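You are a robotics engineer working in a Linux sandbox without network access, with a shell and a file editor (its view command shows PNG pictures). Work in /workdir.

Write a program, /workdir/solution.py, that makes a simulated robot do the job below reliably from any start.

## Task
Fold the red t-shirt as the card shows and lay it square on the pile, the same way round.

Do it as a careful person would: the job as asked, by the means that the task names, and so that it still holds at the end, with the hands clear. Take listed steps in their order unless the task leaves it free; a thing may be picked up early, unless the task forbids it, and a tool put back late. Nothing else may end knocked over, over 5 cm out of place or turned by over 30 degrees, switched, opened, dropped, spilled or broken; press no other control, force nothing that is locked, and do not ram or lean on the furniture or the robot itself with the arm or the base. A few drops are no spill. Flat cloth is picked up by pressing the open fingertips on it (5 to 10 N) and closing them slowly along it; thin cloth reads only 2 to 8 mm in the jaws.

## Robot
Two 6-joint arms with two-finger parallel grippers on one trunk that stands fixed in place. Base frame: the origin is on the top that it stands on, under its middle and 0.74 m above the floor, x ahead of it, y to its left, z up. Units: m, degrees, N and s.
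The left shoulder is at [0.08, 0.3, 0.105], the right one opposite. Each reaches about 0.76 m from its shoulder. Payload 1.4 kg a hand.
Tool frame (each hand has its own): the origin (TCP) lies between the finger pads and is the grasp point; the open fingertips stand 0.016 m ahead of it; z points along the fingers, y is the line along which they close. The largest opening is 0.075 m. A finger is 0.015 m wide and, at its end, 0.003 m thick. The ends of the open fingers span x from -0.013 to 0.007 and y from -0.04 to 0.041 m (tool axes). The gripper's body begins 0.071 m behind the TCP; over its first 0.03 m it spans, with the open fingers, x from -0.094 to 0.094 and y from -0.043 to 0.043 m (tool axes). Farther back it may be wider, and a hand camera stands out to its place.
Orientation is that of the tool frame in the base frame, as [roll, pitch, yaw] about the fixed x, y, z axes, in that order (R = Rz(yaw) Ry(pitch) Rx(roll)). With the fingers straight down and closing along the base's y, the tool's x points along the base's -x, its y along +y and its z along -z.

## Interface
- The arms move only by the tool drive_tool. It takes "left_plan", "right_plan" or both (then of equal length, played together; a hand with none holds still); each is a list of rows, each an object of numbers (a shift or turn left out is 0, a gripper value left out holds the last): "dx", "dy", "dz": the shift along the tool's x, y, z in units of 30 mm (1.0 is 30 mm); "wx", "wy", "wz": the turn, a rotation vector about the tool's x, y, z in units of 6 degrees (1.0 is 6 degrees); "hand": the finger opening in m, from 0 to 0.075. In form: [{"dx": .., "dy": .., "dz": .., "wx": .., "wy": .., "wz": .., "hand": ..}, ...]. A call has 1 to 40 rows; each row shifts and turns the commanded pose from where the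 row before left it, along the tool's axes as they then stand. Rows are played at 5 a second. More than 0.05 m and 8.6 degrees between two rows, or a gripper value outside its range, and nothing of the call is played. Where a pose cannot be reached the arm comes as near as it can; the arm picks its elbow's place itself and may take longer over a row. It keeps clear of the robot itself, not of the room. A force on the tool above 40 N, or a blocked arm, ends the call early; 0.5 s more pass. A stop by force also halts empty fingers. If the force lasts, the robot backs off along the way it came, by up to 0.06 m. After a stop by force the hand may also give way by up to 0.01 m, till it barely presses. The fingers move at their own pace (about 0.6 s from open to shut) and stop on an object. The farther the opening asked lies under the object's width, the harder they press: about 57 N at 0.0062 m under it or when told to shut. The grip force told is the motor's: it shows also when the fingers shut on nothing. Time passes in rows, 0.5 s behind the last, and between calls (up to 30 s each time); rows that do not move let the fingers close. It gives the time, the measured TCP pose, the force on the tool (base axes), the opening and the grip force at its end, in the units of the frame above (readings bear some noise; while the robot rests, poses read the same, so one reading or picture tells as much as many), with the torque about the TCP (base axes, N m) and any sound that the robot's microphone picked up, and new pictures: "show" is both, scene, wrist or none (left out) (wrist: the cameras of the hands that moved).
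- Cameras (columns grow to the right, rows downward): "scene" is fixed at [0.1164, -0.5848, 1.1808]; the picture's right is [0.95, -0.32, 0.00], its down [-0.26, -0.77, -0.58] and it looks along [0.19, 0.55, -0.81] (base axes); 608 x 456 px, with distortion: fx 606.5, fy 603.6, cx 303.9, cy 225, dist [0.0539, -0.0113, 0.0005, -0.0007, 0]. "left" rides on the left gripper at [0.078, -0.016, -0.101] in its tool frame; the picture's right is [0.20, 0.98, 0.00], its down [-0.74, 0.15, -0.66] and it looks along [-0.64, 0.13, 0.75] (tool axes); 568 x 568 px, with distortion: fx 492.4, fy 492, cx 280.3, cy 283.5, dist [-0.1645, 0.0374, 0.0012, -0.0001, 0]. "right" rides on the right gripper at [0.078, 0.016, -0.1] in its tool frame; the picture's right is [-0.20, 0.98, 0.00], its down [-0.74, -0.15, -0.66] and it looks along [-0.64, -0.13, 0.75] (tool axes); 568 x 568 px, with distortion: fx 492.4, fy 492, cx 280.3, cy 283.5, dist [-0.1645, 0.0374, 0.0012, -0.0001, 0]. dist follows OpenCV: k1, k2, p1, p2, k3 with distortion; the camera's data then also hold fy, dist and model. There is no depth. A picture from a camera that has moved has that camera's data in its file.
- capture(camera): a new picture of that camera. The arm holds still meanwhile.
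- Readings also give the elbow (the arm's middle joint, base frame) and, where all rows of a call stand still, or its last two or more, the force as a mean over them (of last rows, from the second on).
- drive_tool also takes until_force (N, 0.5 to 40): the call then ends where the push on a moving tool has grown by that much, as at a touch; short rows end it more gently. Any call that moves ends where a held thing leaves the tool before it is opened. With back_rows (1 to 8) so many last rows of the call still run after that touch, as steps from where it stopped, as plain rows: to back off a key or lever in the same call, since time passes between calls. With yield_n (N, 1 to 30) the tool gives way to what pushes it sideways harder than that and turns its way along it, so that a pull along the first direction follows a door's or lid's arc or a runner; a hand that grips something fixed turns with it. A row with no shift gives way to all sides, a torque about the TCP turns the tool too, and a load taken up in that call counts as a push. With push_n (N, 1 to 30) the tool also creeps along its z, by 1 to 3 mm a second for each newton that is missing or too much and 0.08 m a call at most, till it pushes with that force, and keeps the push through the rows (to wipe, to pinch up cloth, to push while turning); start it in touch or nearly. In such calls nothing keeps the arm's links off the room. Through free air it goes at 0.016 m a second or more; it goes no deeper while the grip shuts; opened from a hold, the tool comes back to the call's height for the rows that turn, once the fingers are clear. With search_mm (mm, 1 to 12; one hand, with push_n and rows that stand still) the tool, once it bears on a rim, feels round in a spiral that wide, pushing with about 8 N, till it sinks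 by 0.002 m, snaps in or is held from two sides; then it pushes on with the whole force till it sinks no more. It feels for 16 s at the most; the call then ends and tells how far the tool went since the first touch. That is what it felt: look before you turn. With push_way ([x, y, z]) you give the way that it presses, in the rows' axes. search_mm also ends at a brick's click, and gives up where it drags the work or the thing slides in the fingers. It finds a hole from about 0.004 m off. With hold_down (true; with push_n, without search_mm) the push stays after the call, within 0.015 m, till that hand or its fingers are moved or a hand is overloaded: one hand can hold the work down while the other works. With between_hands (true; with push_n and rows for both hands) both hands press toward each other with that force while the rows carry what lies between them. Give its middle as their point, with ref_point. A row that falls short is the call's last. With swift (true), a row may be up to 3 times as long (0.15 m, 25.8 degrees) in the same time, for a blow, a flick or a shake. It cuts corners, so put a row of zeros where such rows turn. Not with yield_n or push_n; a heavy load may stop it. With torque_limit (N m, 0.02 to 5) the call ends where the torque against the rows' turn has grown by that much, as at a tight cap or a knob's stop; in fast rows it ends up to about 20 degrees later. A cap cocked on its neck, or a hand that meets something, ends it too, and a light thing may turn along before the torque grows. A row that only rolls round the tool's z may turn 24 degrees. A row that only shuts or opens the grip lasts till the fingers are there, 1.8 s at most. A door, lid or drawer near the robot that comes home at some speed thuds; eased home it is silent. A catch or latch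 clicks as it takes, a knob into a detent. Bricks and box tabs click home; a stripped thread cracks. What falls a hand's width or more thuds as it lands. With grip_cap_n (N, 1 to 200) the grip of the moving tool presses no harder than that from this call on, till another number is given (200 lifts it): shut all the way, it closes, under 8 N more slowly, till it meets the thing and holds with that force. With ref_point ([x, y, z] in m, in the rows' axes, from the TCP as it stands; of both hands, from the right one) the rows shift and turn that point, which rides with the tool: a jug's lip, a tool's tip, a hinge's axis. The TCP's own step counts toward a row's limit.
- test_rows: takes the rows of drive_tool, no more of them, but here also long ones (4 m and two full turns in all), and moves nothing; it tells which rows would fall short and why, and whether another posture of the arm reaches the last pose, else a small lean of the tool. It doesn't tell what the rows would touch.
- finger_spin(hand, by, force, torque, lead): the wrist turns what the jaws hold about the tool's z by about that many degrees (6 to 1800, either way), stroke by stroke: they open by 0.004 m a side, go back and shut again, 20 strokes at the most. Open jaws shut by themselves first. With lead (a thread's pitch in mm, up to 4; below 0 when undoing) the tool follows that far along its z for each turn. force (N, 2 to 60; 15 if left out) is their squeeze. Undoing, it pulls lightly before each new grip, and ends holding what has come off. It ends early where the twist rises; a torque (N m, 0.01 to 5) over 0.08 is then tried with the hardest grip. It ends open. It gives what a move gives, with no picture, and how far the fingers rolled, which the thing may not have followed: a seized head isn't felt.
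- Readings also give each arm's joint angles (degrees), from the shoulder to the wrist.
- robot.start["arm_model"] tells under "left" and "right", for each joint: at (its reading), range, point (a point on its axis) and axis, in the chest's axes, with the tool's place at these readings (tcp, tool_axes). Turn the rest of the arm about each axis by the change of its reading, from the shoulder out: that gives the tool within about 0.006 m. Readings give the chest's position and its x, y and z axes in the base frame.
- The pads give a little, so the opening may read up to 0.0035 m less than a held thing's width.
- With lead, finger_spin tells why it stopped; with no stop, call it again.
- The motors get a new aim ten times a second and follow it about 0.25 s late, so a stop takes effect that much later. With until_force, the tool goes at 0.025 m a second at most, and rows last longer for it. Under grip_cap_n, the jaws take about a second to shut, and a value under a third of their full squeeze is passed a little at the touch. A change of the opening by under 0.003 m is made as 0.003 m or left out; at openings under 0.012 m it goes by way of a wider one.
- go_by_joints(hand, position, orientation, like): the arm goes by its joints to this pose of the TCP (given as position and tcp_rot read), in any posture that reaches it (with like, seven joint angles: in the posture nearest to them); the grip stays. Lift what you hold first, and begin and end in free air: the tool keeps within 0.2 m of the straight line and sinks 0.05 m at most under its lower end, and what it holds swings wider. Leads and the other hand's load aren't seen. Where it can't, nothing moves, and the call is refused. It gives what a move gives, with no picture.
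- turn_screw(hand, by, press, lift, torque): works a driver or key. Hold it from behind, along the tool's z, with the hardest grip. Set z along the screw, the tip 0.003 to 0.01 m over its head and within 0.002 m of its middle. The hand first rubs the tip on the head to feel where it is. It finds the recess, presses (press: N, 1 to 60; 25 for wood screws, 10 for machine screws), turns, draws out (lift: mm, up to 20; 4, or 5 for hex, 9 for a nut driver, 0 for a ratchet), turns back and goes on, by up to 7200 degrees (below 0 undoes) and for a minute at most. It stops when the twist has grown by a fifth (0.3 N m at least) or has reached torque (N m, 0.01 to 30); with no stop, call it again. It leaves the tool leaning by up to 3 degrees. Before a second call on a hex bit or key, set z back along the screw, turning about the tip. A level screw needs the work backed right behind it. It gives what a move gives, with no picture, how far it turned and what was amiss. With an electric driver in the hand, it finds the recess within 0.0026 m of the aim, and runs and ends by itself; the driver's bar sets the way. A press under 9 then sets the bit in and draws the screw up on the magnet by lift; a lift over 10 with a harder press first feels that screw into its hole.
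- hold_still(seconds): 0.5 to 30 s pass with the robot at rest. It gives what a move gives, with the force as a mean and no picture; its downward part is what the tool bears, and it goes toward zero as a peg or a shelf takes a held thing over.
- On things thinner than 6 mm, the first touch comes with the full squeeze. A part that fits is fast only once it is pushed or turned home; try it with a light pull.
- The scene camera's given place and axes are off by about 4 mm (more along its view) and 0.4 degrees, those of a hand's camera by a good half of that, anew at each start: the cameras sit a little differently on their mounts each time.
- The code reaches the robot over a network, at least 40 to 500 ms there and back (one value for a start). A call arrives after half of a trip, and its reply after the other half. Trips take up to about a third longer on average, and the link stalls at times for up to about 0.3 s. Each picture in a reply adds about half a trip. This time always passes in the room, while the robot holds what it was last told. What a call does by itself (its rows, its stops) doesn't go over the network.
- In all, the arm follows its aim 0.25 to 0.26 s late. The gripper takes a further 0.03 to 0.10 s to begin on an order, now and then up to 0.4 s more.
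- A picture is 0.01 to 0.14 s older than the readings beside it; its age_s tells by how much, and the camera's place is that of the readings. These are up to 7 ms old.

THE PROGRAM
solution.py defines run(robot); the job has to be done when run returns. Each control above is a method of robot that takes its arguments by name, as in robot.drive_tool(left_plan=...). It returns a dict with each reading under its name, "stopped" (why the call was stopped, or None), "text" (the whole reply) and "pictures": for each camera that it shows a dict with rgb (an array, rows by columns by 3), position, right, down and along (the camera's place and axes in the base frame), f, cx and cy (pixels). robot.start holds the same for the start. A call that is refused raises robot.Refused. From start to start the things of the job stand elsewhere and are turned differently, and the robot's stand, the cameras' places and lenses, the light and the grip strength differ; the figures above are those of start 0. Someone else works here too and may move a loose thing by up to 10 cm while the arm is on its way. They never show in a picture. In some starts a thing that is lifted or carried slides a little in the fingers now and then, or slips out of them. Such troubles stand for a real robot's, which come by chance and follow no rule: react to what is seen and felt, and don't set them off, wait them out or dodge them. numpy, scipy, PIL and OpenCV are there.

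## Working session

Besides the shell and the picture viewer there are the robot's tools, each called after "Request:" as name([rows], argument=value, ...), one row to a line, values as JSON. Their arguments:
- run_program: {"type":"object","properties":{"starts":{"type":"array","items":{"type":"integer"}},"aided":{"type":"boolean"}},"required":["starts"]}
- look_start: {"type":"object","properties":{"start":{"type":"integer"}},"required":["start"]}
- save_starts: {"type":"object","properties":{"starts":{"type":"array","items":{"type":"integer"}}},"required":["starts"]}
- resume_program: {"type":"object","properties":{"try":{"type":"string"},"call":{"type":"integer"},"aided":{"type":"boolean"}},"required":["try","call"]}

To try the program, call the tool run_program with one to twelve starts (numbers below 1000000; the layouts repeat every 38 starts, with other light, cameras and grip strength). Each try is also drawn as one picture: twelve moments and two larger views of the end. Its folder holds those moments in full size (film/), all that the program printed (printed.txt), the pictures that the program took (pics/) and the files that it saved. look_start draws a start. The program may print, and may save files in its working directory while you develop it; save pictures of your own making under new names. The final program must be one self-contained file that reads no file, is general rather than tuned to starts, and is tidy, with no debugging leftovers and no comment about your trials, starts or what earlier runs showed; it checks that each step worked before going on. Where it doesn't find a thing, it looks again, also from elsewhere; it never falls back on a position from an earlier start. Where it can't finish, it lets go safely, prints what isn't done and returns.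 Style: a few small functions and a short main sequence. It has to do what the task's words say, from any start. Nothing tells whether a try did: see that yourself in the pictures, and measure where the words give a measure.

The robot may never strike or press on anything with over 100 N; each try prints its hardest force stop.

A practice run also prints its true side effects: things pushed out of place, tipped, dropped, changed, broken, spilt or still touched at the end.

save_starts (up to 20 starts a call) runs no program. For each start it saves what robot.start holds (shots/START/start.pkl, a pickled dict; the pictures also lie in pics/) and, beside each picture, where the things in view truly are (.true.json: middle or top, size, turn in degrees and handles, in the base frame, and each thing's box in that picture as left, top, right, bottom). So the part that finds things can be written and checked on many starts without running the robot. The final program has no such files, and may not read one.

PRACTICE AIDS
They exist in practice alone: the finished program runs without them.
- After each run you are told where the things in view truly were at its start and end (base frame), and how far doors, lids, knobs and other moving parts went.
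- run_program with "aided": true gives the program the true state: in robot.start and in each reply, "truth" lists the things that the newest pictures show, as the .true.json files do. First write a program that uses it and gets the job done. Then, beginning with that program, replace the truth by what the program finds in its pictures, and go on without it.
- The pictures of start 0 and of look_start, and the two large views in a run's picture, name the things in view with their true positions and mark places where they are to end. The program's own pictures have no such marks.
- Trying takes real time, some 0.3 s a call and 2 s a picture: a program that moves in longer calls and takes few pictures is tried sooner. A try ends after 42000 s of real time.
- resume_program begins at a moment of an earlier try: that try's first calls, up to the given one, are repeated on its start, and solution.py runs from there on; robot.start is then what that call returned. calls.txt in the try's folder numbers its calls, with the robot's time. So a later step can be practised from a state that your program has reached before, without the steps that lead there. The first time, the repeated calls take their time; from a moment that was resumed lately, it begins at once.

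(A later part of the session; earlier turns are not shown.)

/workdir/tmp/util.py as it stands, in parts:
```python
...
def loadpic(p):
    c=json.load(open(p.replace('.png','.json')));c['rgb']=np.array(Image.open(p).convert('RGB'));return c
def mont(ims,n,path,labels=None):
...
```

View /workdir/runs/004_start3/film.png

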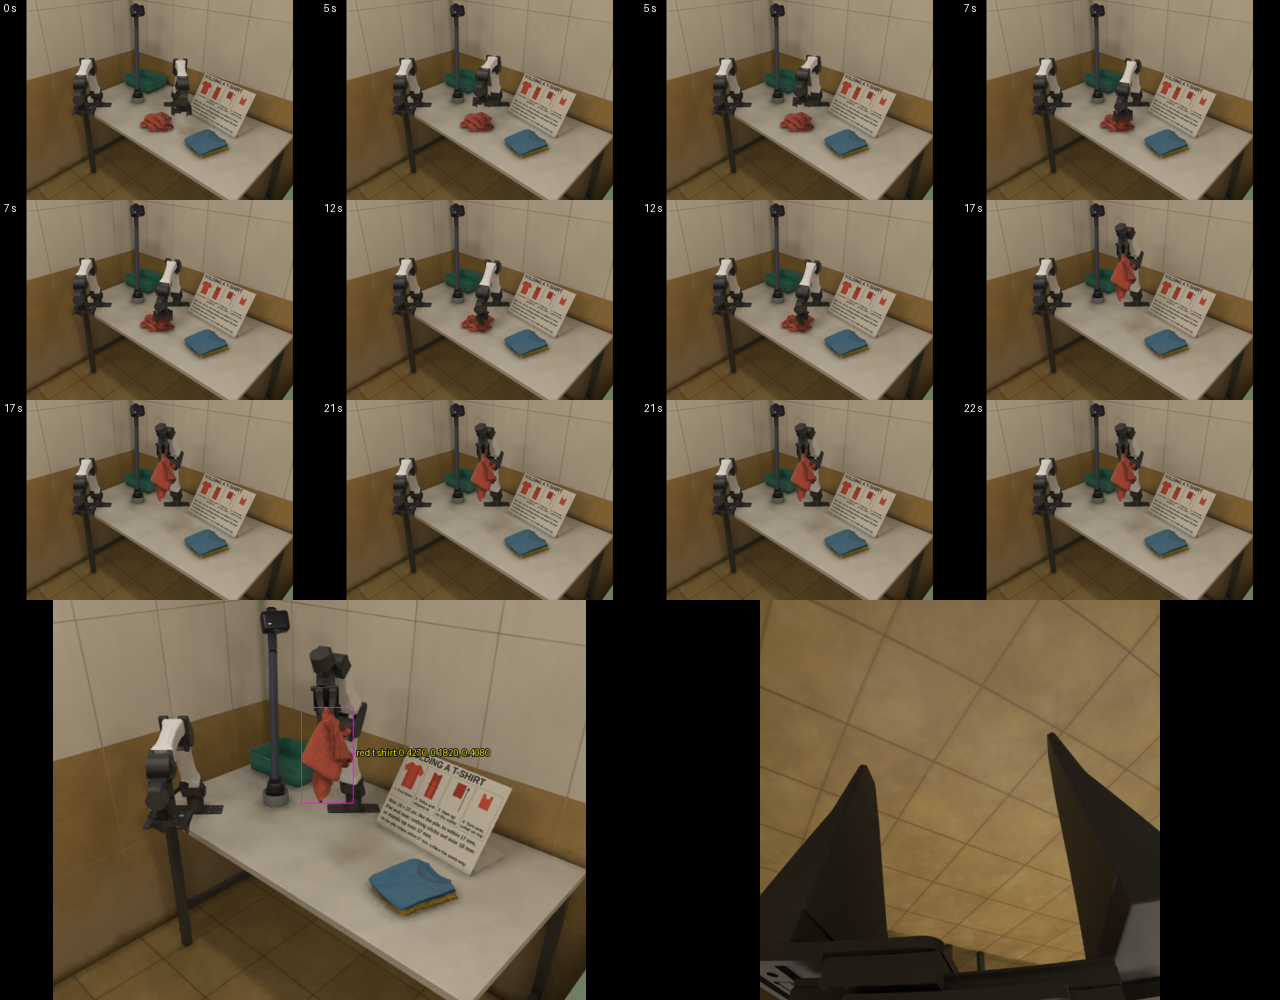

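```bash
cd /workdir/tmp; python3 -c "
from util import *
d='../runs/004_start3/pics/'
mont([loadpic(d+n+'.png')['rgb'] for n in ['004_left','005_left','007_left','008_left','007_scene','010_scene']],3,'t.png')
"; cat ../runs/004_start3/pics/004_left.json; lscpu | head -30; ps aux | head -20
```

```text
{"position": [0.2811, 0.1675, 0.2581], "right": [-0.199, 0.98, -0.0032], "down": [0.7507, 0.1545, 0.6422], "along": [0.63, 0.1254, -0.7665], "f": 492.4, "cx": 280.3, "cy": 283.5, "fy": 492.0, "dist": [-0.1645, 0.0374, 0.0012, -0.0001, 0], "model": "radial", "age_s": 0.031}USER       PID %CPU %MEM    VSZ   RSS TTY      STAT START   TIME COMMAND
root         1  0.3  0.3  64604 12616 ?        S<Ll 01:30   0:02 /process_api --firecracker-init --addr 0.0.0.0:2024 --max-ws-buffer-size 32768 --block-local-connections --log-vsock-port 5002 --control-vsock-port 5001 --listen-vsock-port 2024 --tcp-readiness-only --auth-required
root         2  0.0  0.0      0     0 ?        S    01:30   0:00 [kthreadd]
root         3  0.0  0.0      0     0 ?        S    01:30   0:00 [pool_workqueue_release]
root         4  0.0  0.0      0     0 ?        I<   01:30   0:00 [kworker/R-rcu_gp]
root         5  0.0  0.0      0     0 ?        I<   01:30   0:00 [kworker/R-sync_wq]
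root         6  0.0  0.0      0     0 ?        I<   01:30   0:00 [kworker/R-kvfree_rcu_reclaim]
root         7  0.0  0.0      0     0 ?        I<   01:30   0:00 [kworker/R-slub_flushwq]
root         8  0.0  0.0      0     0 ?        I<   01:30   0:00 [kworker/R-netns]
root         9  0.0  0.0      0     0 ?        I    01:30   0:00 [kworker/0:0-cgroup_pidlist_destroy]
root        10  0.0  0.0      0     0 ?        I<   01:30   0:00 [kworker/0:0H-kblockd]
root        12  0.0  0.0      0     0 ?        I    01:30   0:00 [kworker/u8:0-ext4-rsv-conversion]
root        13  0.0  0.0      0     0 ?        I<   01:30   0:00 [kworker/R-mm_percpu_wq]
root        14  0.0  0.0      0     0 ?        S    01:30   0:00 [ksoftirqd/0]
root        15  0.0  0.0      0     0 ?        I    01:30   0:00 [rcu_preempt]
root        16  0.0  0.0      0     0 ?        S    01:30   0:00 [rcu_exp_par_gp_kthread_worker/0]
root        17  0.0  0.0      0     0 ?        S    01:30   0:00 [rcu_exp_gp_kthread_worker]
root        18  0.0  0.0      0     0 ?        S    01:30   0:00 [migration/0]
root        19  0.0  0.0      0     0 ?        I<   01:30   0:00 [kworker/R-vmap_drain]
root        20  0.0  0.0      0     0 ?        I<   01:30   0:00 [kworker/R-vmap_drain_helpers]bash: lscpu: command not found
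```

View /workdir/tmp/t.png

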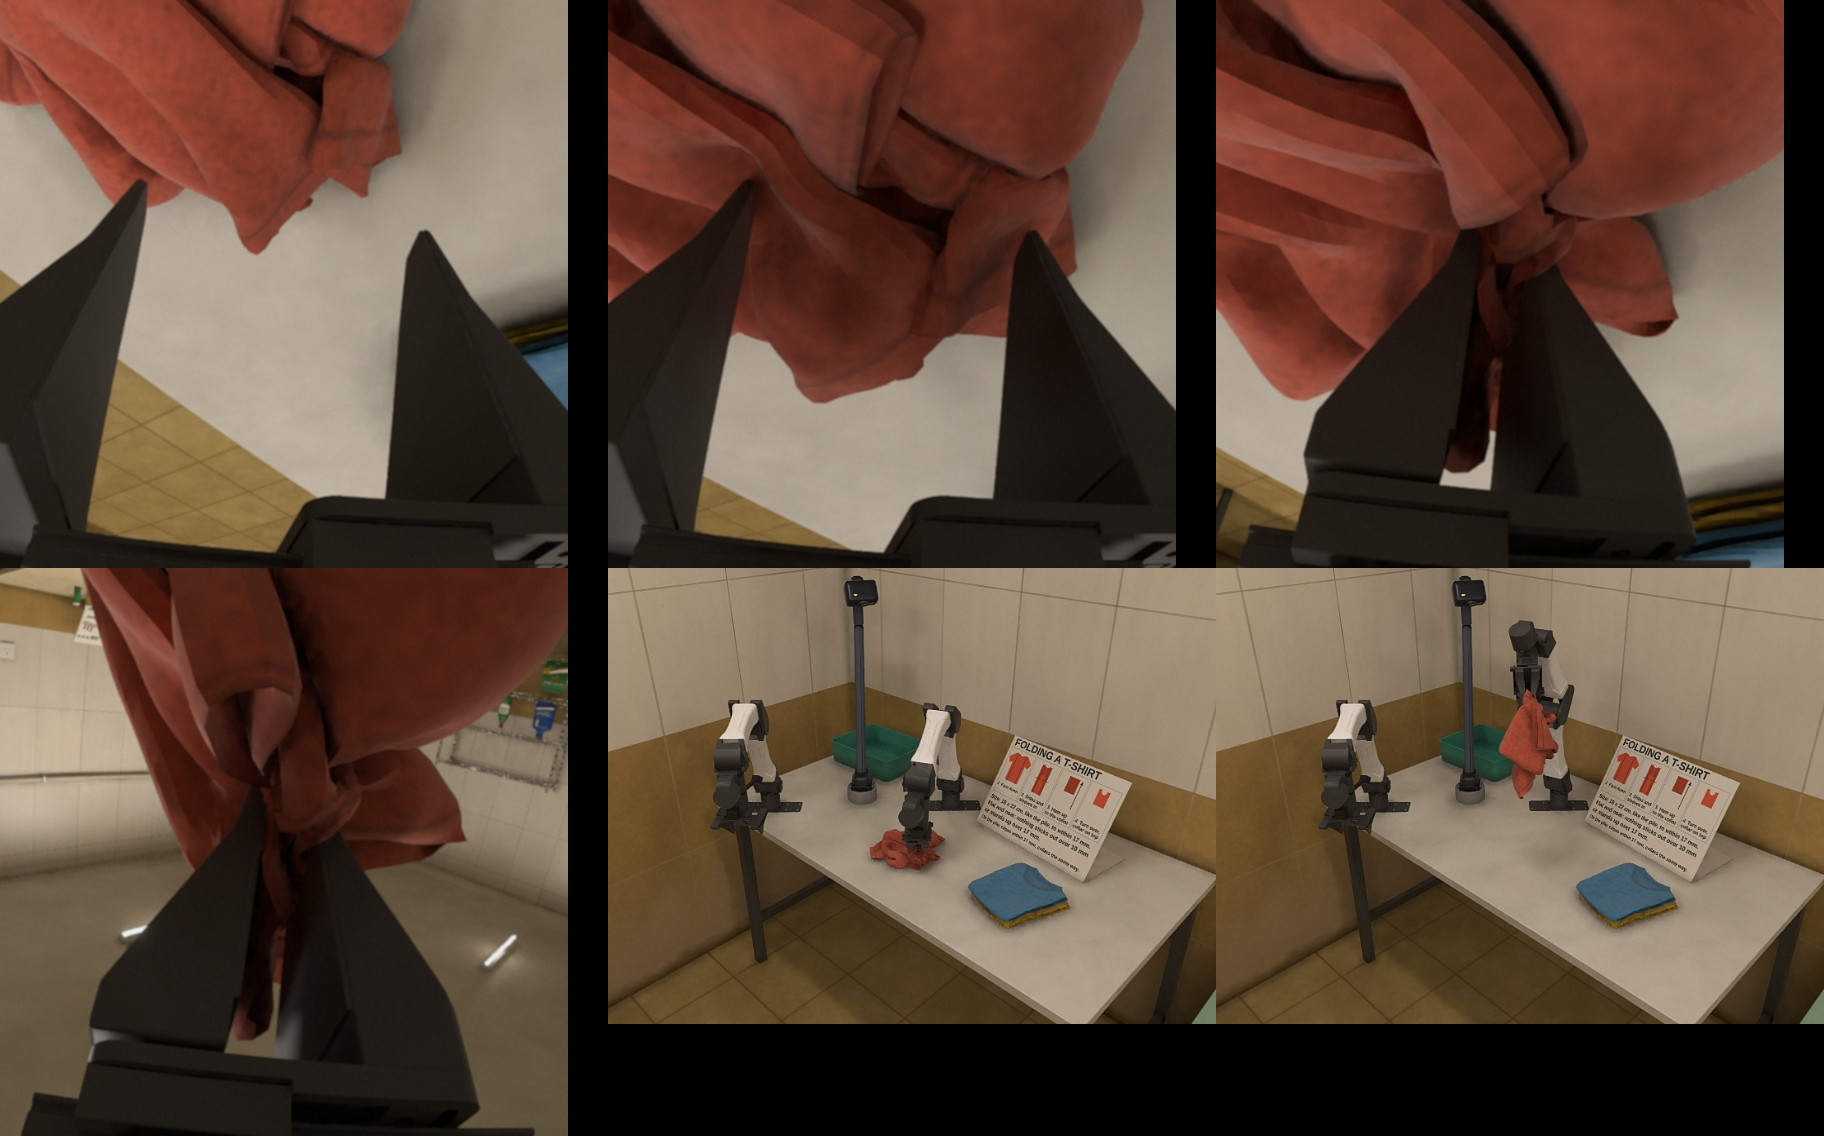

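```bash
mkdir -p /workdir/dev; cd /workdir/dev; cp ../tmp/util.py .; cat > kin.py <<'E'
import numpy as np, time
from scipy.spatial.transform import Rotation as Rot
HANDS=('left','right')
BASE={'left':np.array([0.06,0.3,0.105]),'right':np.array([0.06,-0.3,0.105])}
LO=np.array([-145,-88,14,-88,-88,-118.]);HI=np.array([145,118,175,88,88,118.])
UP=np.array([0,0,1.])
def rot(r): return Rot.from_euler('xyz', r, degrees=True).as_matrix()
def tool(yaw,tilt=0,lean=0):
    return Rot.from_euler('ZYX',[yaw,-tilt,lean],degrees=True).as_matrix()@np.diag([-1.,1,-1])
def ik(h,p,R):
    w=np.asarray(p)-0.165*R[:,2]-0.044*R[:,0]-BASE[h]
    a=np.arctan2(w[1],w[0]);r=np.array([np.cos(a),np.sin(a),0]);t=np.array([-r[1],r[0],0])
    z=R[:,2];b=np.arcsin(np.clip(z@t,-1,1));phi=np.arctan2(z@r,z[2])%(2*np.pi)
    if phi>1.6*np.pi: phi-=2*np.pi
    n=np.cos(phi)*r-np.sin(phi)*UP
    q6=np.arctan2(np.cross(n,R[:,0])@z,n@R[:,0])
    u=w@r-0.02-0.075*np.sin(phi);v=w[2]-0.075*np.cos(phi)
    c=(u*u+v*v-0.264**2-0.2522**2)/(2*0.264*0.2522)
    e=np.arccos(np.clip(c,-1,1))
    q2=np.arctan2(u,v)-np.arctan2(0.2522*np.sin(e),0.264+0.2522*np.cos(e))
    q3=e+np.radians(13.76)
    q=np.degrees([a,q2,q3,phi-q2-q3,b,q6])
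    m=min((q-LO).min(),(HI-q).min(),(0.5162-np.hypot(u,v))*500)
    return q,m
def az(h,p): 
    return np.degrees(np.arctan2(p[1]-BASE[h][1],p[0]-BASE[h][0]))
def min_tilt(h,p,yaw,lo=0,hi=110,margin=5):
    for t in np.arange(lo,hi,2.):
        if ik(h,p,tool(yaw,t))[1]>=margin: return t
    return None
if __name__=='__main__':
    print(ik('left',[0.3562, 0.1762, 0.0322],rot([-177.8, 0.8, 180.0])))
    print(ik('left',[0.4007, 0.1833, 0.4626],rot([-176.6, 67.1, -177.2])))
    print(tool(0,70),rot([-180,70,180]))
    print('   ',*['%4.2f'%r for r in np.arange(.1,.76,.05)])
    for z in [0.016,0.05,0.1,0.15,0.2,0.3,0.4,0.5,0.6,0.7]:
        print(z,*['%4s'%min_tilt('left',[0.06+r,0.3,z],0,lo=-40,hi=140) for r in np.arange(.1,.76,.05)])
E
python3 kin.py
```

```text
(array([-19.16959652,  21.33388956, 100.50351015,  56.68440889,
        -1.81531453, -19.17765567]), np.float64(31.315591106510247))
(array([-28.88017798,  15.0765072 ,  16.85485131,  83.58753523,
        25.62408414, -13.09991635]), np.float64(0.09407600995448018))
[[-0.34202014  0.          0.93969262]
 [ 0.          1.          0.        ]
 [-0.93969262  0.         -0.34202014]] [[-3.42020143e-01  2.37543836e-16  9.39692621e-01]
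 [ 4.18853874e-17  1.00000000e+00 -2.37543836e-16]
 [-9.39692621e-01 -4.18853874e-17 -3.42020143e-01]]
    0.10 0.15 0.20 0.25 0.30 0.35 0.40 0.45 0.50 0.55 0.60 0.65 0.70 0.75
0.016 -40.0 -40.0 -40.0 -32.0 -24.0 -16.0 -10.0  0.0 10.0 22.0 34.0 46.0 58.0 78.0
0.05 -40.0 -40.0 -32.0 -26.0 -18.0 -12.0 -6.0  2.0 14.0 26.0 36.0 48.0 60.0 78.0
0.1 -18.0 -20.0 -18.0 -14.0 -10.0 -4.0  2.0  8.0 20.0 30.0 40.0 52.0 64.0 82.0
0.15 14.0  2.0 -2.0  0.0  2.0  6.0 10.0 16.0 26.0 36.0 46.0 56.0 68.0 86.0
0.2 32.0 20.0 14.0 12.0 12.0 14.0 18.0 24.0 32.0 42.0 52.0 62.0 74.0 92.0
0.3 None 44.0 38.0 34.0 34.0 34.0 36.0 42.0 50.0 58.0 66.0 76.0 90.0 None
0.4 None 62.0 58.0 54.0 52.0 54.0 58.0 64.0 70.0 76.0 84.0 94.0 112.0 None
0.5 None 134.0 76.0 74.0 76.0 78.0 80.0 84.0 90.0 96.0 106.0 122.0 None None
0.6 None 134.0 100.0 98.0 100.0 100.0 104.0 108.0 114.0 122.0 None None None None
0.7 None 134.0 124.0 122.0 124.0 126.0 130.0 138.0 None None None None None None
```

```bash
cd /workdir/dev; cat > mot.py <<'E'
from kin import *
import os
TIP=np.array([-0.003,0,0.016])
class Arms:
    """pose = [x,y,z,yaw,tilt,lean] of the fingertips"""
    def __init__(s, robot):
        s.r=robot; s.last=robot.start; s.cmd={}; s.open={}; s.t0=time.time()
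        for h in HANDS: s.sync(h); s.open[h]=s.last[h+'_opening']
    def read(s,h):
        R=rot(s.last[h+'_tcp_rot']); e=Rot.from_matrix(R@np.diag([-1.,1,-1])).as_euler('ZYX',degrees=True)
        if h in s.cmd:
            alt=np.array([e[0]+180,-180-e[1],e[2]+180]); ref=s.cmd[h][3:]*[1,-1,1]
            c=[ref+(x-ref+180)%360-180 for x in (e,alt)]; e=min(c,key=lambda x:np.abs(x-ref).sum())
        return np.r_[np.array(s.last[h+'_position'])+R@TIP,e[0],-e[1],e[2]]
    def sync(s,h): s.cmd[h]=s.read(h)
    @staticmethod
    def frame(v):
        R=tool(*v[3:]); return v[:3]-R@TIP,R
    def feasible(s,h,v):
        v=np.array(v,float); best=None
        for t in np.arange(v[4],135,1.):
            w=v.copy(); w[4]=t; m=ik(h,*s.frame(w))[1]
            if m>=4: return w
            if best is None or m>best[0]: best=(m,w)
        print('  UNREACHABLE',h,v.round(3),best[0]); return best[1]
    def go(s,*steps,speed=0.2,tag='',**kw):
        """steps: dicts with left/right pose (None entries keep), lo/ro openings, n rows, v speed"""
        rows={h:[] for h in HANDS}; used=set(); cur={h:s.cmd[h].copy() for h in HANDS}; lim=3 if kw.get('swift') else 1
        for st in steps:
            goal={h:cur[h] for h in HANDS}
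            for h in HANDS:
                if h in st:
                    g=cur[h].copy()
                    for i,x in enumerate(st[h]):
                        if x is not None: g[i]=x
                    goal[h]=s.feasible(h,g); used.add(h)
                if h[0]+'o' in st: used.add(h)
            n=st.get('n',1)
            if 'n' not in st:
                n=max(1,int(np.ceil(max(np.linalg.norm(goal[h][:3]-cur[h][:3]) for h in HANDS)/(st.get('v',speed)/5)-1e-6)))
            while True:
                seq={h:[cur[h]]+[s.feasible(h,cur[h]+(goal[h]-cur[h])*(i+1)/n) if h in st else cur[h] for i in range(n)] for h in HANDS}
                new={h:[] for h in HANDS}; worst=0
                for h in HANDS:
                    for i,(a,b) in enumerate(zip(seq[h],seq[h][1:])):
                        (p,R),(q,S)=s.frame(a),s.frame(b)
                        d=R.T@(q-p); w=np.degrees(Rot.from_matrix(R.T@S).as_rotvec())
                        worst=max(worst,np.linalg.norm(d)/0.0495/lim,np.linalg.norm(w)/8.5/lim)
                        row=dict(zip(('dx','dy','dz','wx','wy','wz'),map(float,np.r_[d/0.03,w/6])))
                        if h[0]+'o' in st: row['hand']=float(s.open[h]+(st[h[0]+'o']-s.open[h])*((i+1)/n if st.get('ramp') else 1))
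                        new[h].append(row)
                if worst<=1 or n>80: break
                n+=1
            for h in HANDS:
                rows[h]+=new[h]; cur[h]=seq[h][-1]
                if h[0]+'o' in st: s.open[h]=st[h[0]+'o']
        N=len(rows['left']); show=kw.pop('show','none')
        for k in range(0,N,40):
            t=time.time()
            s.last=s.r.drive_tool(**{h+'_plan':rows[h][k:k+40] for h in used},show=show if k+40>=N else 'none',**kw)
            notes=[l for l in s.last['text'].split('\n') if l.split(':')[0].strip() not in KNOWN and 'joints allow' not in l]
            short=s.last['stopped'] or 'out of reach' in s.last['text']
            if short: break
        for h in used:
            s.cmd[h]=cur[h]
            print('%-8s t=%.1f real=%.0f rows=%d'%(tag,s.last['time_s'],time.time()-t,N),h,'cmd',np.round(cur[h][:3],3),np.round(cur[h][3:]),'err',np.round((s.read(h)-cur[h])[:3]*1000),np.round((s.read(h)-cur[h])[3:],1),'F',s.last[h+'_contact_force'],'open',s.last[h+'_opening'],flush=True)
            if short: s.sync(h)
        if notes or short: print('   NOTE',s.last['stopped'],notes,flush=True)
        return s.last
KNOWN={h+'_'+k for h in HANDS for k in ('position','tcp_rot','contact_force','mean force','ft_torque','opening','grasp_force','joint angles','elbow')}|{'time_s','chest position','chest axes'}
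def red(r):
    return [t for t in r['truth'] if t['name']=='red t-shirt'][0]
def start_no(): return int(os.getcwd().split('start')[-1].split('_')[0])
E
cat > ../solution.py <<'E'
import sys; sys.path.insert(0,'/workdir/dev')
from mot import *
def ST(s,t): return np.array([s+t,s-t])/2**.5
def run(robot):
    print('wall',time.time())
    A=Arms(robot); T=red(robot.start); c=np.array(T['centre'])
    for h,k in (('right',0),('left',1)):
        p=np.array(T['own_corners'][k]); d=(c-p)[:2]; d/=np.linalg.norm(d); p[:2]+=d*0.012
        y=az(h,p); o=h[0]+'o'
        A.go({h:[p[0],p[1],0.10,y,0,0],o:0.04},{h:[p[0],p[1],0.06,y,0,0]},tag='hover',show='both')
        e=A.cmd[h]-A.read(h)
        A.go({h:[p[0]+e[0],p[1]+e[1],-0.012],'v':0.1},tag='down',show='wrist')
        A.go({o:0.0,'n':4,'ramp':True},{'n':1},tag='close')
        q=p[:2]+(ST(-0.12,0.02) if h=='right' else ST(0.04,0.0))
        r=A.go({h:[None,None,0.05]},{h:[q[0],q[1],0.07,az(h,q)]},tag='pull',show='both'); T=red(r); print(T)
    def both(s,t,z,w=0.22,**k): return dict(left=[*ST(s+w/2,t),z,-35,k.get('tilt',0),0],right=[*ST(s-w/2,t),z,15,k.get('tilt',0),0])
    r=A.go(both(0.28,0.2,0.3),both(0.28,0.25,0.48),tag='lift',show='both'); print(red(r))
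    r=A.go(both(0.28,0.42,0.42,0.25),both(0.28,0.42,0.15,0.25),tag='out',show='scene'); print(red(r))
    r=A.go(both(0.30,0.3,0.08,0.25),both(0.32,0.0,0.03,0.25),tag='drag',show='both'); print(red(r))
    A.go({'lo':0.05,'ro':0.05,'n':3},{'left':[None,None,0.12],'right':[None,None,0.12]},{'left':[0.3,0.35,0.35,-40,40,0],'right':[0.3,-0.2,0.35,50,40,0]},tag='away',show='both')
    for i in range(3):
        r=A.go({'left':[],'n':1},tag='wait')
    print(red(r),'wall',time.time())
E
```

```text
(no output)
```

Request:
run_program(starts=[3,7,18,35], aided=true)

```text
start 3: the program ran to its end; ended at 51 s after 15 calls; force stops 0; side effects: none; picture: runs/005_start3/film.png
truly, at the start (base frame, m): red t-shirt middle [0.344, 0.15, 0.028], its own corners (two of the hem, then the upper outer ends) [[0.389, 0.102, 0.002], [0.409, 0.192, 0.002], [0.397, 0.231, 0.001], [0.34, 0.057, 0.001]], the middle of its top edge [0.269, 0.219, 0.002], 21% lying open; folded blue t-shirt middle [0.57, 0.436, 0.031], turned 29.0 degrees; folded yellow t-shirt middle [0.573, 0.448, 0.01], turned 26.0 degrees; folding card middle [0.28, 0.578, 0.133], turned 37.0 degrees
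truly, at the end (base frame, m): red t-shirt middle [0.192, 0.037, 0.014], its own corners (two of the hem, then the upper outer ends) [[0.257, 0.074, 0.01], [0.268, 0.051, 0.002], [0.271, -0.116, 0.007], [0.28, 0.005, 0.022]], the middle of its top edge [0.255, -0.083, 0.033], 31% lying open; folding card middle [0.28, 0.578, 0.133], turned 37.0 degrees; folded blue t-shirt middle [0.57, 0.436, 0.031], turned 29.0 degrees; folded yellow t-shirt middle [0.573, 0.448, 0.01], turned 26.0 degrees
 0.   ] -2.92873459439744
  UNREACHABLE left [  0.304   0.341   0.294 -38.793  44.      0.   ] -5.618244935210342
  UNREACHABLE left [  0.303   0.343   0.302 -38.966  46.      0.   ] -8.335857536690455
  UNREACHABLE left [  0.303   0.344   0.31  -39.138  48.      0.   ] -11.094596425999285
  UNREACHABLE left [  0.302   0.345   0.318 -39.31   50.      0.   ] -13.923354381154653
  UNREACHABLE left [  0.302   0.346   0.326 -39.483  52.      0.   ] -16.828771217488324
  UNREACHABLE left [  0.301   0.348   0.334 -39.655  54.      0.   ] -19.845868666291295
  UNREACHABLE left [  0.301   0.349   0.342 -39.828  56.      0.   ] -23.00425152202169
  UNREACHABLE left [  0.3    0.35   0.35 -40.    58.     0.  ] -26.346688692575427
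away     t=46.8 real=58 rows=35 right cmd [ 0.3  -0.2   0.35] [50. 52.  0.] err [-46.  94. -69.] [-10.1 -10.2  -0.2] F [-1.0, 1.4, -1.9] open 0.0501
away     t=46.8 real=58 rows=35 left cmd [0.3  0.35 0.35] [-40.  58.   0.] err [  8. -12. -72.] [ 1.6  3.3 -0.3] F [-0.7, -1.2, -1.7] open 0.0501
   NOTE None ['left hand out of reach, approached as far as the arm can: row 27 (row 27: joint 4 at its end (1 is at the shoulder); short by 0.007 m and 1.0 degrees)']
  UNREACHABLE left [  0.308   0.338   0.278 -38.4    61.3    -0.3  ] 1.086343788306067
  UNREACHABLE left [  0.308   0.338   0.278 -38.4    64.3    -0.3  ] 1.086343788306067
wait     t=48.6 real=1 rows=1 left cmd [0.308 0.338 0.278] [-38.  64.  -0.] err [-0. -1. -0.] [ 1.1 -0.9 -1.1] F [1.1, 2.0, 3.1] open 0.0501
  UNREACHABLE left [  0.308   0.338   0.278 -38.4    64.3    -0.3  ] 1.086343788306067
  UNREACHABLE left [  0.308   0.338   0.278 -38.4    64.3    -0.3  ] 1.086343788306067
wait     t=49.7 real=1 rows=1 left cmd [0.308 0.338 0.278] [-38.  64.  -0.] err [-0. -1. -0.] [ 1.2 -0.9 -1.2] F [0.7, 1.1, 2.4] open 0.0501
  UNREACHABLE left [  0.308   0.338   0.278 -38.4    64.3    -0.3  ] 1.086343788306067
  UNREACHABLE left [  0.308   0.338   0.278 -38.4    64.3    -0.3  ] 1.086343788306067
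wait     t=50.8 real=1 rows=1 left cmd [0.308 0.338 0.278] [-38.  64.  -0.] err [-0. -1. -0.] [ 1.2 -0.9 -1.2] F [0.8, 0.4, 1.3] open 0.0501
{'name': 'red t-shirt', 'centre': [0.192, 0.037, 0.014], 'corners': [[0.177, -0.142, 0.009], [0.284, -0.098, 0.007], [0.213, 0.188, 0.012], [0.097, 0.145, 0.032]], 'top_z': 0.065, 'own_corners': [[0.257, 0.074, 0.01], [0.268, 0.051, 0.002], [0.271, -0.116, 0.007], [0.28, 0.005, 0.022]], 'lies_open': 0.31, 'neck': [0.255, -0.083, 0.033]} wall 1798941572.8151944

start 7: the program ran to its end; ended at 39 s after 15 calls; force stops 0; side effects: none; picture: runs/005_start7/film.png
truly, at the start (base frame, m): red t-shirt middle [0.363, 0.13, 0.028], its own corners (two of the hem, then the upper outer ends) [[0.384, 0.068, 0.002], [0.44, 0.14, 0.002], [0.446, 0.181, 0.001], [0.319, 0.048, 0.001]], the middle of its top edge [0.325, 0.225, 0.002], 21% lying open; folded blue t-shirt middle [0.622, 0.33, 0.031], turned 41.0 degrees; folded yellow t-shirt middle [0.624, 0.346, 0.01], turned 39.0 degrees; folding card middle [0.316, 0.602, 0.133], turned 64.0 degrees
truly, at the end (base frame, m): red t-shirt middle [0.208, 0.032, 0.015], its own corners (two of the hem, then the upper outer ends) [[0.276, 0.077, 0.016], [0.299, 0.071, 0.002], [0.332, -0.121, 0.005], [0.212, -0.049, 0.021]], the middle of its top edge [0.26, -0.074, 0.009], 32% lying open; folding card middle [0.316, 0.602, 0.133], turned 64.0 degrees; folded blue t-shirt middle [0.622, 0.33, 0.031], turned 41.0 degrees; folded yellow t-shirt middle [0.624, 0.346, 0.01], turned 39.0 degrees
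 0.   ] -2.92873459439744
  UNREACHABLE left [  0.304   0.341   0.294 -38.793  44.      0.   ] -5.618244935210342
  UNREACHABLE left [  0.303   0.343   0.302 -38.966  46.      0.   ] -8.335857536690455
  UNREACHABLE left [  0.303   0.344   0.31  -39.138  48.      0.   ] -11.094596425999285
  UNREACHABLE left [  0.302   0.345   0.318 -39.31   50.      0.   ] -13.923354381154653
  UNREACHABLE left [  0.302   0.346   0.326 -39.483  52.      0.   ] -16.828771217488324
  UNREACHABLE left [  0.301   0.348   0.334 -39.655  54.      0.   ] -19.845868666291295
  UNREACHABLE left [  0.301   0.349   0.342 -39.828  56.      0.   ] -23.00425152202169
  UNREACHABLE left [  0.3    0.35   0.35 -40.    58.     0.  ] -26.346688692575427
away     t=36.2 real=103 rows=35 left cmd [0.3  0.35 0.35] [-40.  58.   0.] err [  7. -10. -72.] [0.5 4.1 1.5] F [-0.9, -1.3, -2.4] open 0.0506
away     t=36.2 real=103 rows=35 right cmd [ 0.3  -0.2   0.35] [50. 52.  0.] err [-45.  94. -70.] [ -9.9 -10.2  -0.3] F [-0.3, 1.2, -0.8] open 0.0499
   NOTE None ['left hand out of reach, approached as far as the arm can: row 27 (row 27: joint 4 at its end (1 is at the shoulder); short by 0.006 m and 1.0 degrees)']
  UNREACHABLE left [  0.307   0.34    0.278 -39.5    62.1     1.5  ] 1.7114224402159692
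  UNREACHABLE left [  0.307   0.34    0.278 -39.5    64.1     1.5  ] 1.7114224402159692
wait     t=37.2 real=1 rows=1 left cmd [0.307 0.34  0.278] [-39.  64.   2.] err [0. 0. 3.] [-1.3 -0.7  1.2] F [0.8, 2.7, 1.6] open 0.0506
  UNREACHABLE left [  0.307   0.34    0.278 -39.5    64.1     1.5  ] 1.7114224402159692
  UNREACHABLE left [  0.307   0.34    0.278 -39.5    64.1     1.5  ] 1.7114224402159692
wait     t=37.9 real=0 rows=1 left cmd [0.307 0.34  0.278] [-39.  64.   2.] err [0. 1. 3.] [-1.2 -0.7  1.2] F [0.9, -0.6, 1.6] open 0.0506
  UNREACHABLE left [  0.307   0.34    0.278 -39.5    64.1     1.5  ] 1.7114224402159692
  UNREACHABLE left [  0.307   0.34    0.278 -39.5    64.1     1.5  ] 1.7114224402159692
wait     t=38.7 real=0 rows=1 left cmd [0.307 0.34  0.278] [-39.  64.   2.] err [0. 1. 3.] [-1.2 -0.7  1.2] F [-0.5, 1.2, 0.8] open 0.0506
{'name': 'red t-shirt', 'centre': [0.208, 0.032, 0.015], 'corners': [[0.241, -0.155, 0.004], [0.343, -0.115, 0.004], [0.234, 0.183, 0.006], [0.104, 0.108, 0.016]], 'top_z': 0.066, 'own_corners': [[0.276, 0.077, 0.016], [0.299, 0.071, 0.002], [0.332, -0.121, 0.005], [0.212, -0.049, 0.021]], 'lies_open': 0.32, 'neck': [0.26, -0.074, 0.009]} wall 1798941442.3439157

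start 18: the program ran to its end; ended at 40 s after 15 calls; force stops 0; side effects: none; picture: runs/005_start18/film.png
truly, at the start (base frame, m): red t-shirt middle [0.259, 0.064, 0.028], its own corners (two of the hem, then the upper outer ends) [[0.298, 0.012, 0.002], [0.328, 0.099, 0.002], [0.319, 0.139, 0.001], [0.245, -0.028, 0.001]], the middle of its top edge [0.191, 0.141, 0.002], 20% lying open; folded blue t-shirt middle [0.54, 0.375, 0.031], turned 49.0 degrees; folded yellow t-shirt middle [0.534, 0.389, 0.01], turned 46.0 degrees; folding card middle [0.31, 0.651, 0.133], turned 46.0 degrees
truly, at the end (base frame, m): red t-shirt middle [0.199, 0.037, 0.016], its own corners (two of the hem, then the upper outer ends) [[0.256, 0.098, 0.024], [0.267, 0.062, 0.004], [0.309, -0.11, 0.007], [0.268, -0.003, 0.031]], the middle of its top edge [0.263, -0.089, 0.011], 31% lying open; folded blue t-shirt middle [0.54, 0.375, 0.031], turned 49.0 degrees; folding card middle [0.31, 0.651, 0.133], turned 46.0 degrees; folded yellow t-shirt middle [0.534, 0.389, 0.01], turned 46.0 degrees
2.      0.   ] -2.92873459439744
  UNREACHABLE left [  0.304   0.341   0.294 -38.793  44.      0.   ] -5.618244935210342
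  UNREACHABLE left [  0.303   0.343   0.302 -38.966  46.      0.   ] -8.335857536690455
  UNREACHABLE left [  0.303   0.344   0.31  -39.138  48.      0.   ] -11.094596425999285
  UNREACHABLE left [  0.302   0.345   0.318 -39.31   50.      0.   ] -13.923354381154653
  UNREACHABLE left [  0.302   0.346   0.326 -39.483  52.      0.   ] -16.828771217488324
  UNREACHABLE left [  0.301   0.348   0.334 -39.655  54.      0.   ] -19.845868666291295
  UNREACHABLE left [  0.301   0.349   0.342 -39.828  56.      0.   ] -23.00425152202169
  UNREACHABLE left [  0.3    0.35   0.35 -40.    58.     0.  ] -26.346688692575427
away     t=37.2 real=66 rows=35 left cmd [0.3  0.35 0.35] [-40.  58.   0.] err [  5. -14. -69.] [1.5 3.8 0.4] F [0.4, -1.0, -2.0] open 0.0502
away     t=37.2 real=66 rows=35 right cmd [ 0.3  -0.2   0.35] [50. 52.  0.] err [-44.  94. -69.] [ -9.8 -10.2  -0.4] F [0.3, 3.0, 0.2] open 0.0495
   NOTE None ['left hand out of reach, approached as far as the arm can: row 27 (row 27: joint 4 at its end (1 is at the shoulder); short by 0.004 m and 0.0 degrees)']
  UNREACHABLE left [  0.305   0.336   0.281 -38.5    61.8     0.4  ] 1.2256554966249524
  UNREACHABLE left [  0.305   0.336   0.281 -38.5    64.8     0.4  ] 1.2256554966249524
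wait     t=38.3 real=1 rows=1 left cmd [0.305 0.336 0.281] [-38.  65.   0.] err [1. 2. 1.] [-0.4 -1.1  0.6] F [0.3, 2.1, 3.1] open 0.0502
  UNREACHABLE left [  0.305   0.336   0.281 -38.5    64.8     0.4  ] 1.2256554966249524
  UNREACHABLE left [  0.305   0.336   0.281 -38.5    64.8     0.4  ] 1.2256554966249524
wait     t=39.2 real=0 rows=1 left cmd [0.305 0.336 0.281] [-38.  65.   0.] err [1. 1. 0.] [-0.2 -1.1  0.3] F [0.4, 1.0, 1.7] open 0.0502
  UNREACHABLE left [  0.305   0.336   0.281 -38.5    64.8     0.4  ] 1.2256554966249524
  UNREACHABLE left [  0.305   0.336   0.281 -38.5    64.8     0.4  ] 1.2256554966249524
wait     t=40.0 real=0 rows=1 left cmd [0.305 0.336 0.281] [-38.  65.   0.] err [1. 1. 0.] [-0.2 -1.1  0.3] F [1.3, 1.3, 1.0] open 0.0502
{'name': 'red t-shirt', 'centre': [0.199, 0.037, 0.016], 'corners': [[0.209, -0.149, 0.004], [0.319, -0.104, 0.006], [0.211, 0.201, 0.005], [0.096, 0.141, 0.016]], 'top_z': 0.071, 'own_corners': [[0.256, 0.098, 0.024], [0.267, 0.062, 0.004], [0.309, -0.11, 0.007], [0.268, -0.003, 0.031]], 'lies_open': 0.31, 'neck': [0.263, -0.089, 0.011]} wall 1798941452.2668133

start 35: the program ran to its end; ended at 38 s after 15 calls; force stops 0; side effects: none; picture: runs/005_start35/film.png
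truly, at the start (base frame, m): red t-shirt middle [0.352, 0.153, 0.028], its own corners (two of the hem, then the upper outer ends) [[0.374, 0.091, 0.002], [0.429, 0.164, 0.002], [0.434, 0.205, 0.001], [0.31, 0.07, 0.001]], the middle of its top edge [0.312, 0.247, 0.002], 20% lying open; folded blue t-shirt middle [0.612, 0.394, 0.031], turned 53.0 degrees; folded yellow t-shirt middle [0.603, 0.405, 0.01], turned 51.0 degrees; folding card middle [0.361, 0.595, 0.133], turned 50.0 degrees
truly, at the end (base frame, m): red t-shirt middle [0.194, 0.052, 0.014], its own corners (two of the hem, then the upper outer ends) [[0.256, 0.082, 0.009], [0.217, 0.12, 0.031], [0.334, -0.062, 0.008], [0.272, -0.009, 0.01]], the middle of its top edge [0.253, -0.082, 0.006], 34% lying open; folding card middle [0.361, 0.595, 0.133], turned 50.0 degrees; folded blue t-shirt middle [0.612, 0.394, 0.031], turned 53.0 degrees; folded yellow t-shirt middle [0.603, 0.405, 0.01], turned 51.0 degrees
-2.92873459439744
  UNREACHABLE left [  0.304   0.341   0.294 -38.793  44.      0.   ] -5.618244935210342
  UNREACHABLE left [  0.303   0.343   0.302 -38.966  46.      0.   ] -8.335857536690455
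  UNREACHABLE left [  0.303   0.344   0.31  -39.138  48.      0.   ] -11.094596425999285
  UNREACHABLE left [  0.302   0.345   0.318 -39.31   50.      0.   ] -13.923354381154653
  UNREACHABLE left [  0.302   0.346   0.326 -39.483  52.      0.   ] -16.828771217488324
  UNREACHABLE left [  0.301   0.348   0.334 -39.655  54.      0.   ] -19.845868666291295
  UNREACHABLE left [  0.301   0.349   0.342 -39.828  56.      0.   ] -23.00425152202169
  UNREACHABLE left [  0.3    0.35   0.35 -40.    58.     0.  ] -26.346688692575427
away     t=34.8 real=89 rows=35 left cmd [0.3  0.35 0.35] [-40.  58.   0.] err [  7. -13. -73.] [-0.1  3.7  1.1] F [-0.3, -0.8, -1.7] open 0.0504
away     t=34.8 real=89 rows=35 right cmd [ 0.3  -0.2   0.35] [50. 52.  0.] err [-46.  93. -69.] [-10.1 -10.   -0.2] F [0.0, -0.2, -0.6] open 0.0497
   NOTE None ['left hand out of reach, approached as far as the arm can: row 27 (row 27: joint 4 at its end (1 is at the shoulder); short by 0.009 m and 1.0 degrees)']
  UNREACHABLE left [  0.307   0.337   0.277 -40.1    61.7     1.1  ] 0.7985471545676006
  UNREACHABLE left [  0.307   0.337   0.277 -40.1    62.7     1.1  ] 0.7985471545676006
wait     t=36.3 real=1 rows=1 left cmd [0.307 0.337 0.277] [-40.  63.   1.] err [-0.  1.  1.] [ 0.1 -0.8  0.2] F [-0.4, 1.3, 0.4] open 0.0504
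  UNREACHABLE left [  0.307   0.337   0.277 -40.1    62.7     1.1  ] 0.7985471545676006
  UNREACHABLE left [  0.307   0.337   0.277 -40.1    62.7     1.1  ] 0.7985471545676006
wait     t=37.3 real=1 rows=1 left cmd [0.307 0.337 0.277] [-40.  63.   1.] err [-0.  1.  1.] [ 0.1 -0.8  0.2] F [0.0, 0.2, 1.3] open 0.0504
  UNREACHABLE left [  0.307   0.337   0.277 -40.1    62.7     1.1  ] 0.7985471545676006
  UNREACHABLE left [  0.307   0.337   0.277 -40.1    62.7     1.1  ] 0.7985471545676006
wait     t=38.2 real=1 rows=1 left cmd [0.307 0.337 0.277] [-40.  63.   1.] err [-0.  1.  1.] [ 0.1 -0.8  0.2] F [0.9, 1.0, 0.8] open 0.0504
{'name': 'red t-shirt', 'centre': [0.194, 0.052, 0.014], 'corners': [[0.187, -0.132, 0.003], [0.344, -0.055, 0.007], [0.212, 0.219, 0.013], [0.081, 0.122, 0.016]], 'top_z': 0.066, 'own_corners': [[0.256, 0.082, 0.009], [0.217, 0.12, 0.031], [0.334, -0.062, 0.008], [0.272, -0.009, 0.01]], 'lies_open': 0.34, 'neck': [0.253, -0.082, 0.006]} wall 1798941370.9671702
```

```bash
cd /workdir; for s in 3 7 18 35; do grep -o 'wall [0-9.]*' runs/005_start$s/printed.txt | tr '\n' ' '; echo; done; grep -v UNREACH runs/005_start35/printed.txt | cut -c1-330; ls runs/005_start35/pics | grep png
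```

```text
wall 1798940748.567119 wall 1798941572.8151944 
wall 1798940748.9873123 wall 1798941442.3439157 
wall 1798940749.6392994 wall 1798941452.2668133 
wall 1798940749.3693156 wall 1798941370.9671702 
wall 1798940749.3693156
hover    t=2.9 real=11 rows=11 right cmd [0.37  0.102 0.06 ] [52. 15.  0.] err [ 4.  3. 11.] [-0.2  1.4 -0.2] F [2.3, 2.6, 2.1] open 0.0399
down     t=4.8 real=33 rows=4 right cmd [ 0.366  0.1   -0.012] [52. 15.  0.] err [ 7.  3. 23.] [-0.3  2.2 -0.1] F [2.5, 3.8, 8.8] open 0.0399
close    t=7.8 real=71 rows=5 right cmd [ 0.366  0.1   -0.012] [52. 15.  0.] err [ 5.  8. 23.] [-0.1  2.8  0.5] F [-0.9, -0.4, 6.6] open 0.0038
pull     t=9.7 real=46 rows=5 right cmd [0.299 0.003 0.07 ] [52. 15.  0.] err [-0.  4. -6.] [ 0.5 -0.5  0.4] F [3.0, 3.2, 0.3] open 0.0038
{'name': 'red t-shirt', 'centre': [0.296, 0.06, 0.031], 'corners': [[0.216, -0.027, 0.012], [0.322, -0.035, 0.026], [0.404, 0.119, 0.008], [0.286, 0.198, 0.002]], 'top_z': 0.089, 'own_corners': [[0.304, -0.004, 0.002], [0.369, 0.027, 0.032], [0.39, 0.119, 0.001], [0.242, -0.008, 0.001]], 'lies_open': 0.21, 'neck': [0.289, 0.174,
hover    t=12.1 real=60 rows=8 left cmd [0.367 0.039 0.06 ] [-40.   0.   0.] err [ 7. 42. 40.] [ 7.3  3.  -0.6] F [-5.2, 2.4, -2.8] open 0.0399
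   NOTE None ['left hand out of reach, approached as far as the arm can: row 6 (row 6: the arm would meet the other arm; short by 0.006 m and 1.0 degrees)']
down     t=13.4 real=31 rows=7 left cmd [ 0.367  0.039 -0.012] [-33.   3.  -1.] err [  7.  42. 111.] [-0.  -0.1  0. ] F [-4.2, 2.6, -1.6] open 0.0399
   NOTE None ['left hand out of reach, approached as far as the arm can: row 1 (row 1: the arm would meet the other arm; short by 0.016 m and 0.0 degrees)']
close    t=15.5 real=42 rows=5 left cmd [0.374 0.08  0.099] [-33.   3.  -1.] err [ 1.  0. -0.] [0.  0.1 0.1] F [0.2, -1.0, 0.2] open 0.0
pull     t=16.5 real=19 rows=3 left cmd [0.396 0.067 0.07 ] [-35.   3.  -1.] err [-21.  14.  29.] [1.7 0.1 0.1] F [0.9, -0.4, 0.7] open 0.0
   NOTE None ['left hand out of reach, approached as far as the arm can: row 1 (row 1: the arm would meet the other arm; short by 0.024 m and 0.0 degrees)']
{'name': 'red t-shirt', 'centre': [0.296, 0.06, 0.031], 'corners': [[0.216, -0.027, 0.012], [0.322, -0.035, 0.026], [0.404, 0.119, 0.008], [0.286, 0.198, 0.002]], 'top_z': 0.089, 'own_corners': [[0.304, -0.004, 0.002], [0.368, 0.026, 0.032], [0.39, 0.119, 0.001], [0.242, -0.008, 0.001]], 'lies_open': 0.21, 'neck': [0.289, 0.174,
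lift     t=19.9 real=67 rows=11 left cmd [0.453 0.099 0.48 ] [-35.  77.   0.] err [  5.  -3. -16.] [-1.7 -2.7  1.4] F [0.4, 1.4, -2.0] open 0.0
lift     t=19.9 real=67 rows=11 right cmd [ 0.297 -0.057  0.48 ] [15. 76.  0.] err [ 1.  5. -9.] [ 5.4 -1.8 -4.7] F [1.0, -2.7, -5.2] open 0.0038
{'name': 'red t-shirt', 'centre': [0.297, -0.049, 0.351], 'corners': [[0.259, -0.126, 0.255], [0.388, -0.042, 0.195], [0.389, -0.029, 0.195], [0.24, -0.033, 0.383]], 'top_z': 0.524, 'own_corners': [[0.335, -0.081, 0.388], [0.321, -0.092, 0.47], [0.377, -0.034, 0.186], [0.334, -0.104, 0.263]], 'lies_open': 0.1, 'neck': [0.269, -0
out      t=23.6 real=76 rows=12 left cmd [ 0.583 -0.011  0.15 ] [-35.  45.   0.] err [ 2. -2. -1.] [-0.1  0.4 -0.3] F [-7.3, 4.4, -3.6] open 0.0
out      t=23.6 real=76 rows=12 right cmd [ 0.407 -0.187  0.15 ] [15.  7.  0.] err [-3. -1.  2.] [ 0.3  0.4 -0.5] F [-0.2, 0.7, 0.0] open 0.0038
{'name': 'red t-shirt', 'centre': [0.384, -0.186, 0.025], 'corners': [[0.296, -0.215, -0.123], [0.455, -0.235, 0.12], [0.484, -0.167, 0.143], [0.377, -0.109, -0.153]], 'top_z': 0.173, 'own_corners': [[0.428, -0.221, 0.033], [0.459, -0.211, 0.107], [0.372, -0.123, -0.158], [0.419, -0.209, -0.067]], 'lies_open': 0.14, 'neck': [0.3
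drag     t=27.0 real=72 rows=12 left cmd [0.315 0.315 0.03 ] [-35.   0.   0.] err [-1. -1. -0.] [-0.5 -1.1 -0.7] F [2.7, -1.5, -0.3] open 0.0
drag     t=27.0 real=72 rows=12 right cmd [0.138 0.138 0.03 ] [15.  0.  0.] err [ 1. -0.  3.] [0.7 0.4 0.4] F [-1.5, -7.5, -1.5] open 0.0038
{'name': 'red t-shirt', 'centre': [0.194, 0.053, 0.014], 'corners': [[0.186, -0.132, 0.003], [0.344, -0.055, 0.007], [0.211, 0.217, 0.015], [0.085, 0.125, 0.027]], 'top_z': 0.064, 'own_corners': [[0.255, 0.082, 0.01], [0.214, 0.123, 0.037], [0.334, -0.062, 0.008], [0.271, -0.009, 0.01]], 'lies_open': 0.34, 'neck': [0.253, -0.082
away     t=34.8 real=89 rows=35 left cmd [0.3  0.35 0.35] [-40.  58.   0.] err [  7. -13. -73.] [-0.1  3.7  1.1] F [-0.3, -0.8, -1.7] open 0.0504
away     t=34.8 real=89 rows=35 right cmd [ 0.3  -0.2   0.35] [50. 52.  0.] err [-46.  93. -69.] [-10.1 -10.   -0.2] F [0.0, -0.2, -0.6] open 0.0497
   NOTE None ['left hand out of reach, approached as far as the arm can: row 27 (row 27: joint 4 at its end (1 is at the shoulder); short by 0.009 m and 1.0 degrees)']
wait     t=36.3 real=1 rows=1 left cmd [0.307 0.337 0.277] [-40.  63.   1.] err [-0.  1.  1.] [ 0.1 -0.8  0.2] F [-0.4, 1.3, 0.4] open 0.0504
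wait     t=37.3 real=1 rows=1 left cmd [0.307 0.337 0.277] [-40.  63.   1.] err [-0.  1.  1.] [ 0.1 -0.8  0.2] F [0.0, 0.2, 1.3] open 0.0504
wait     t=38.2 real=1 rows=1 left cmd [0.307 0.337 0.277] [-40.  63.   1.] err [-0.  1.  1.] [ 0.1 -0.8  0.2] F [0.9, 1.0, 0.8] open 0.0504
{'name': 'red t-shirt', 'centre': [0.194, 0.052, 0.014], 'corners': [[0.187, -0.132, 0.003], [0.344, -0.055, 0.007], [0.212, 0.219, 0.013], [0.081, 0.122, 0.016]], 'top_z': 0.066, 'own_corners': [[0.256, 0.082, 0.009], [0.217, 0.12, 0.031], [0.334, -0.062, 0.008], [0.272, -0.009, 0.01]], 'lies_open': 0.34, 'neck': [0.253, -0.082
000_left.png
000_right.png
000_scene.png
001_right.png
001_scene.png
002_right.png
004_right.png
004_scene.png
005_left.png
005_scene.png
006_left.png
008_left.png
008_scene.png
009_left.png
009_right.png
009_scene.png
010_scene.png
011_left.png
011_right.png
011_scene.png
012_left.png
012_right.png
012_scene.png
```

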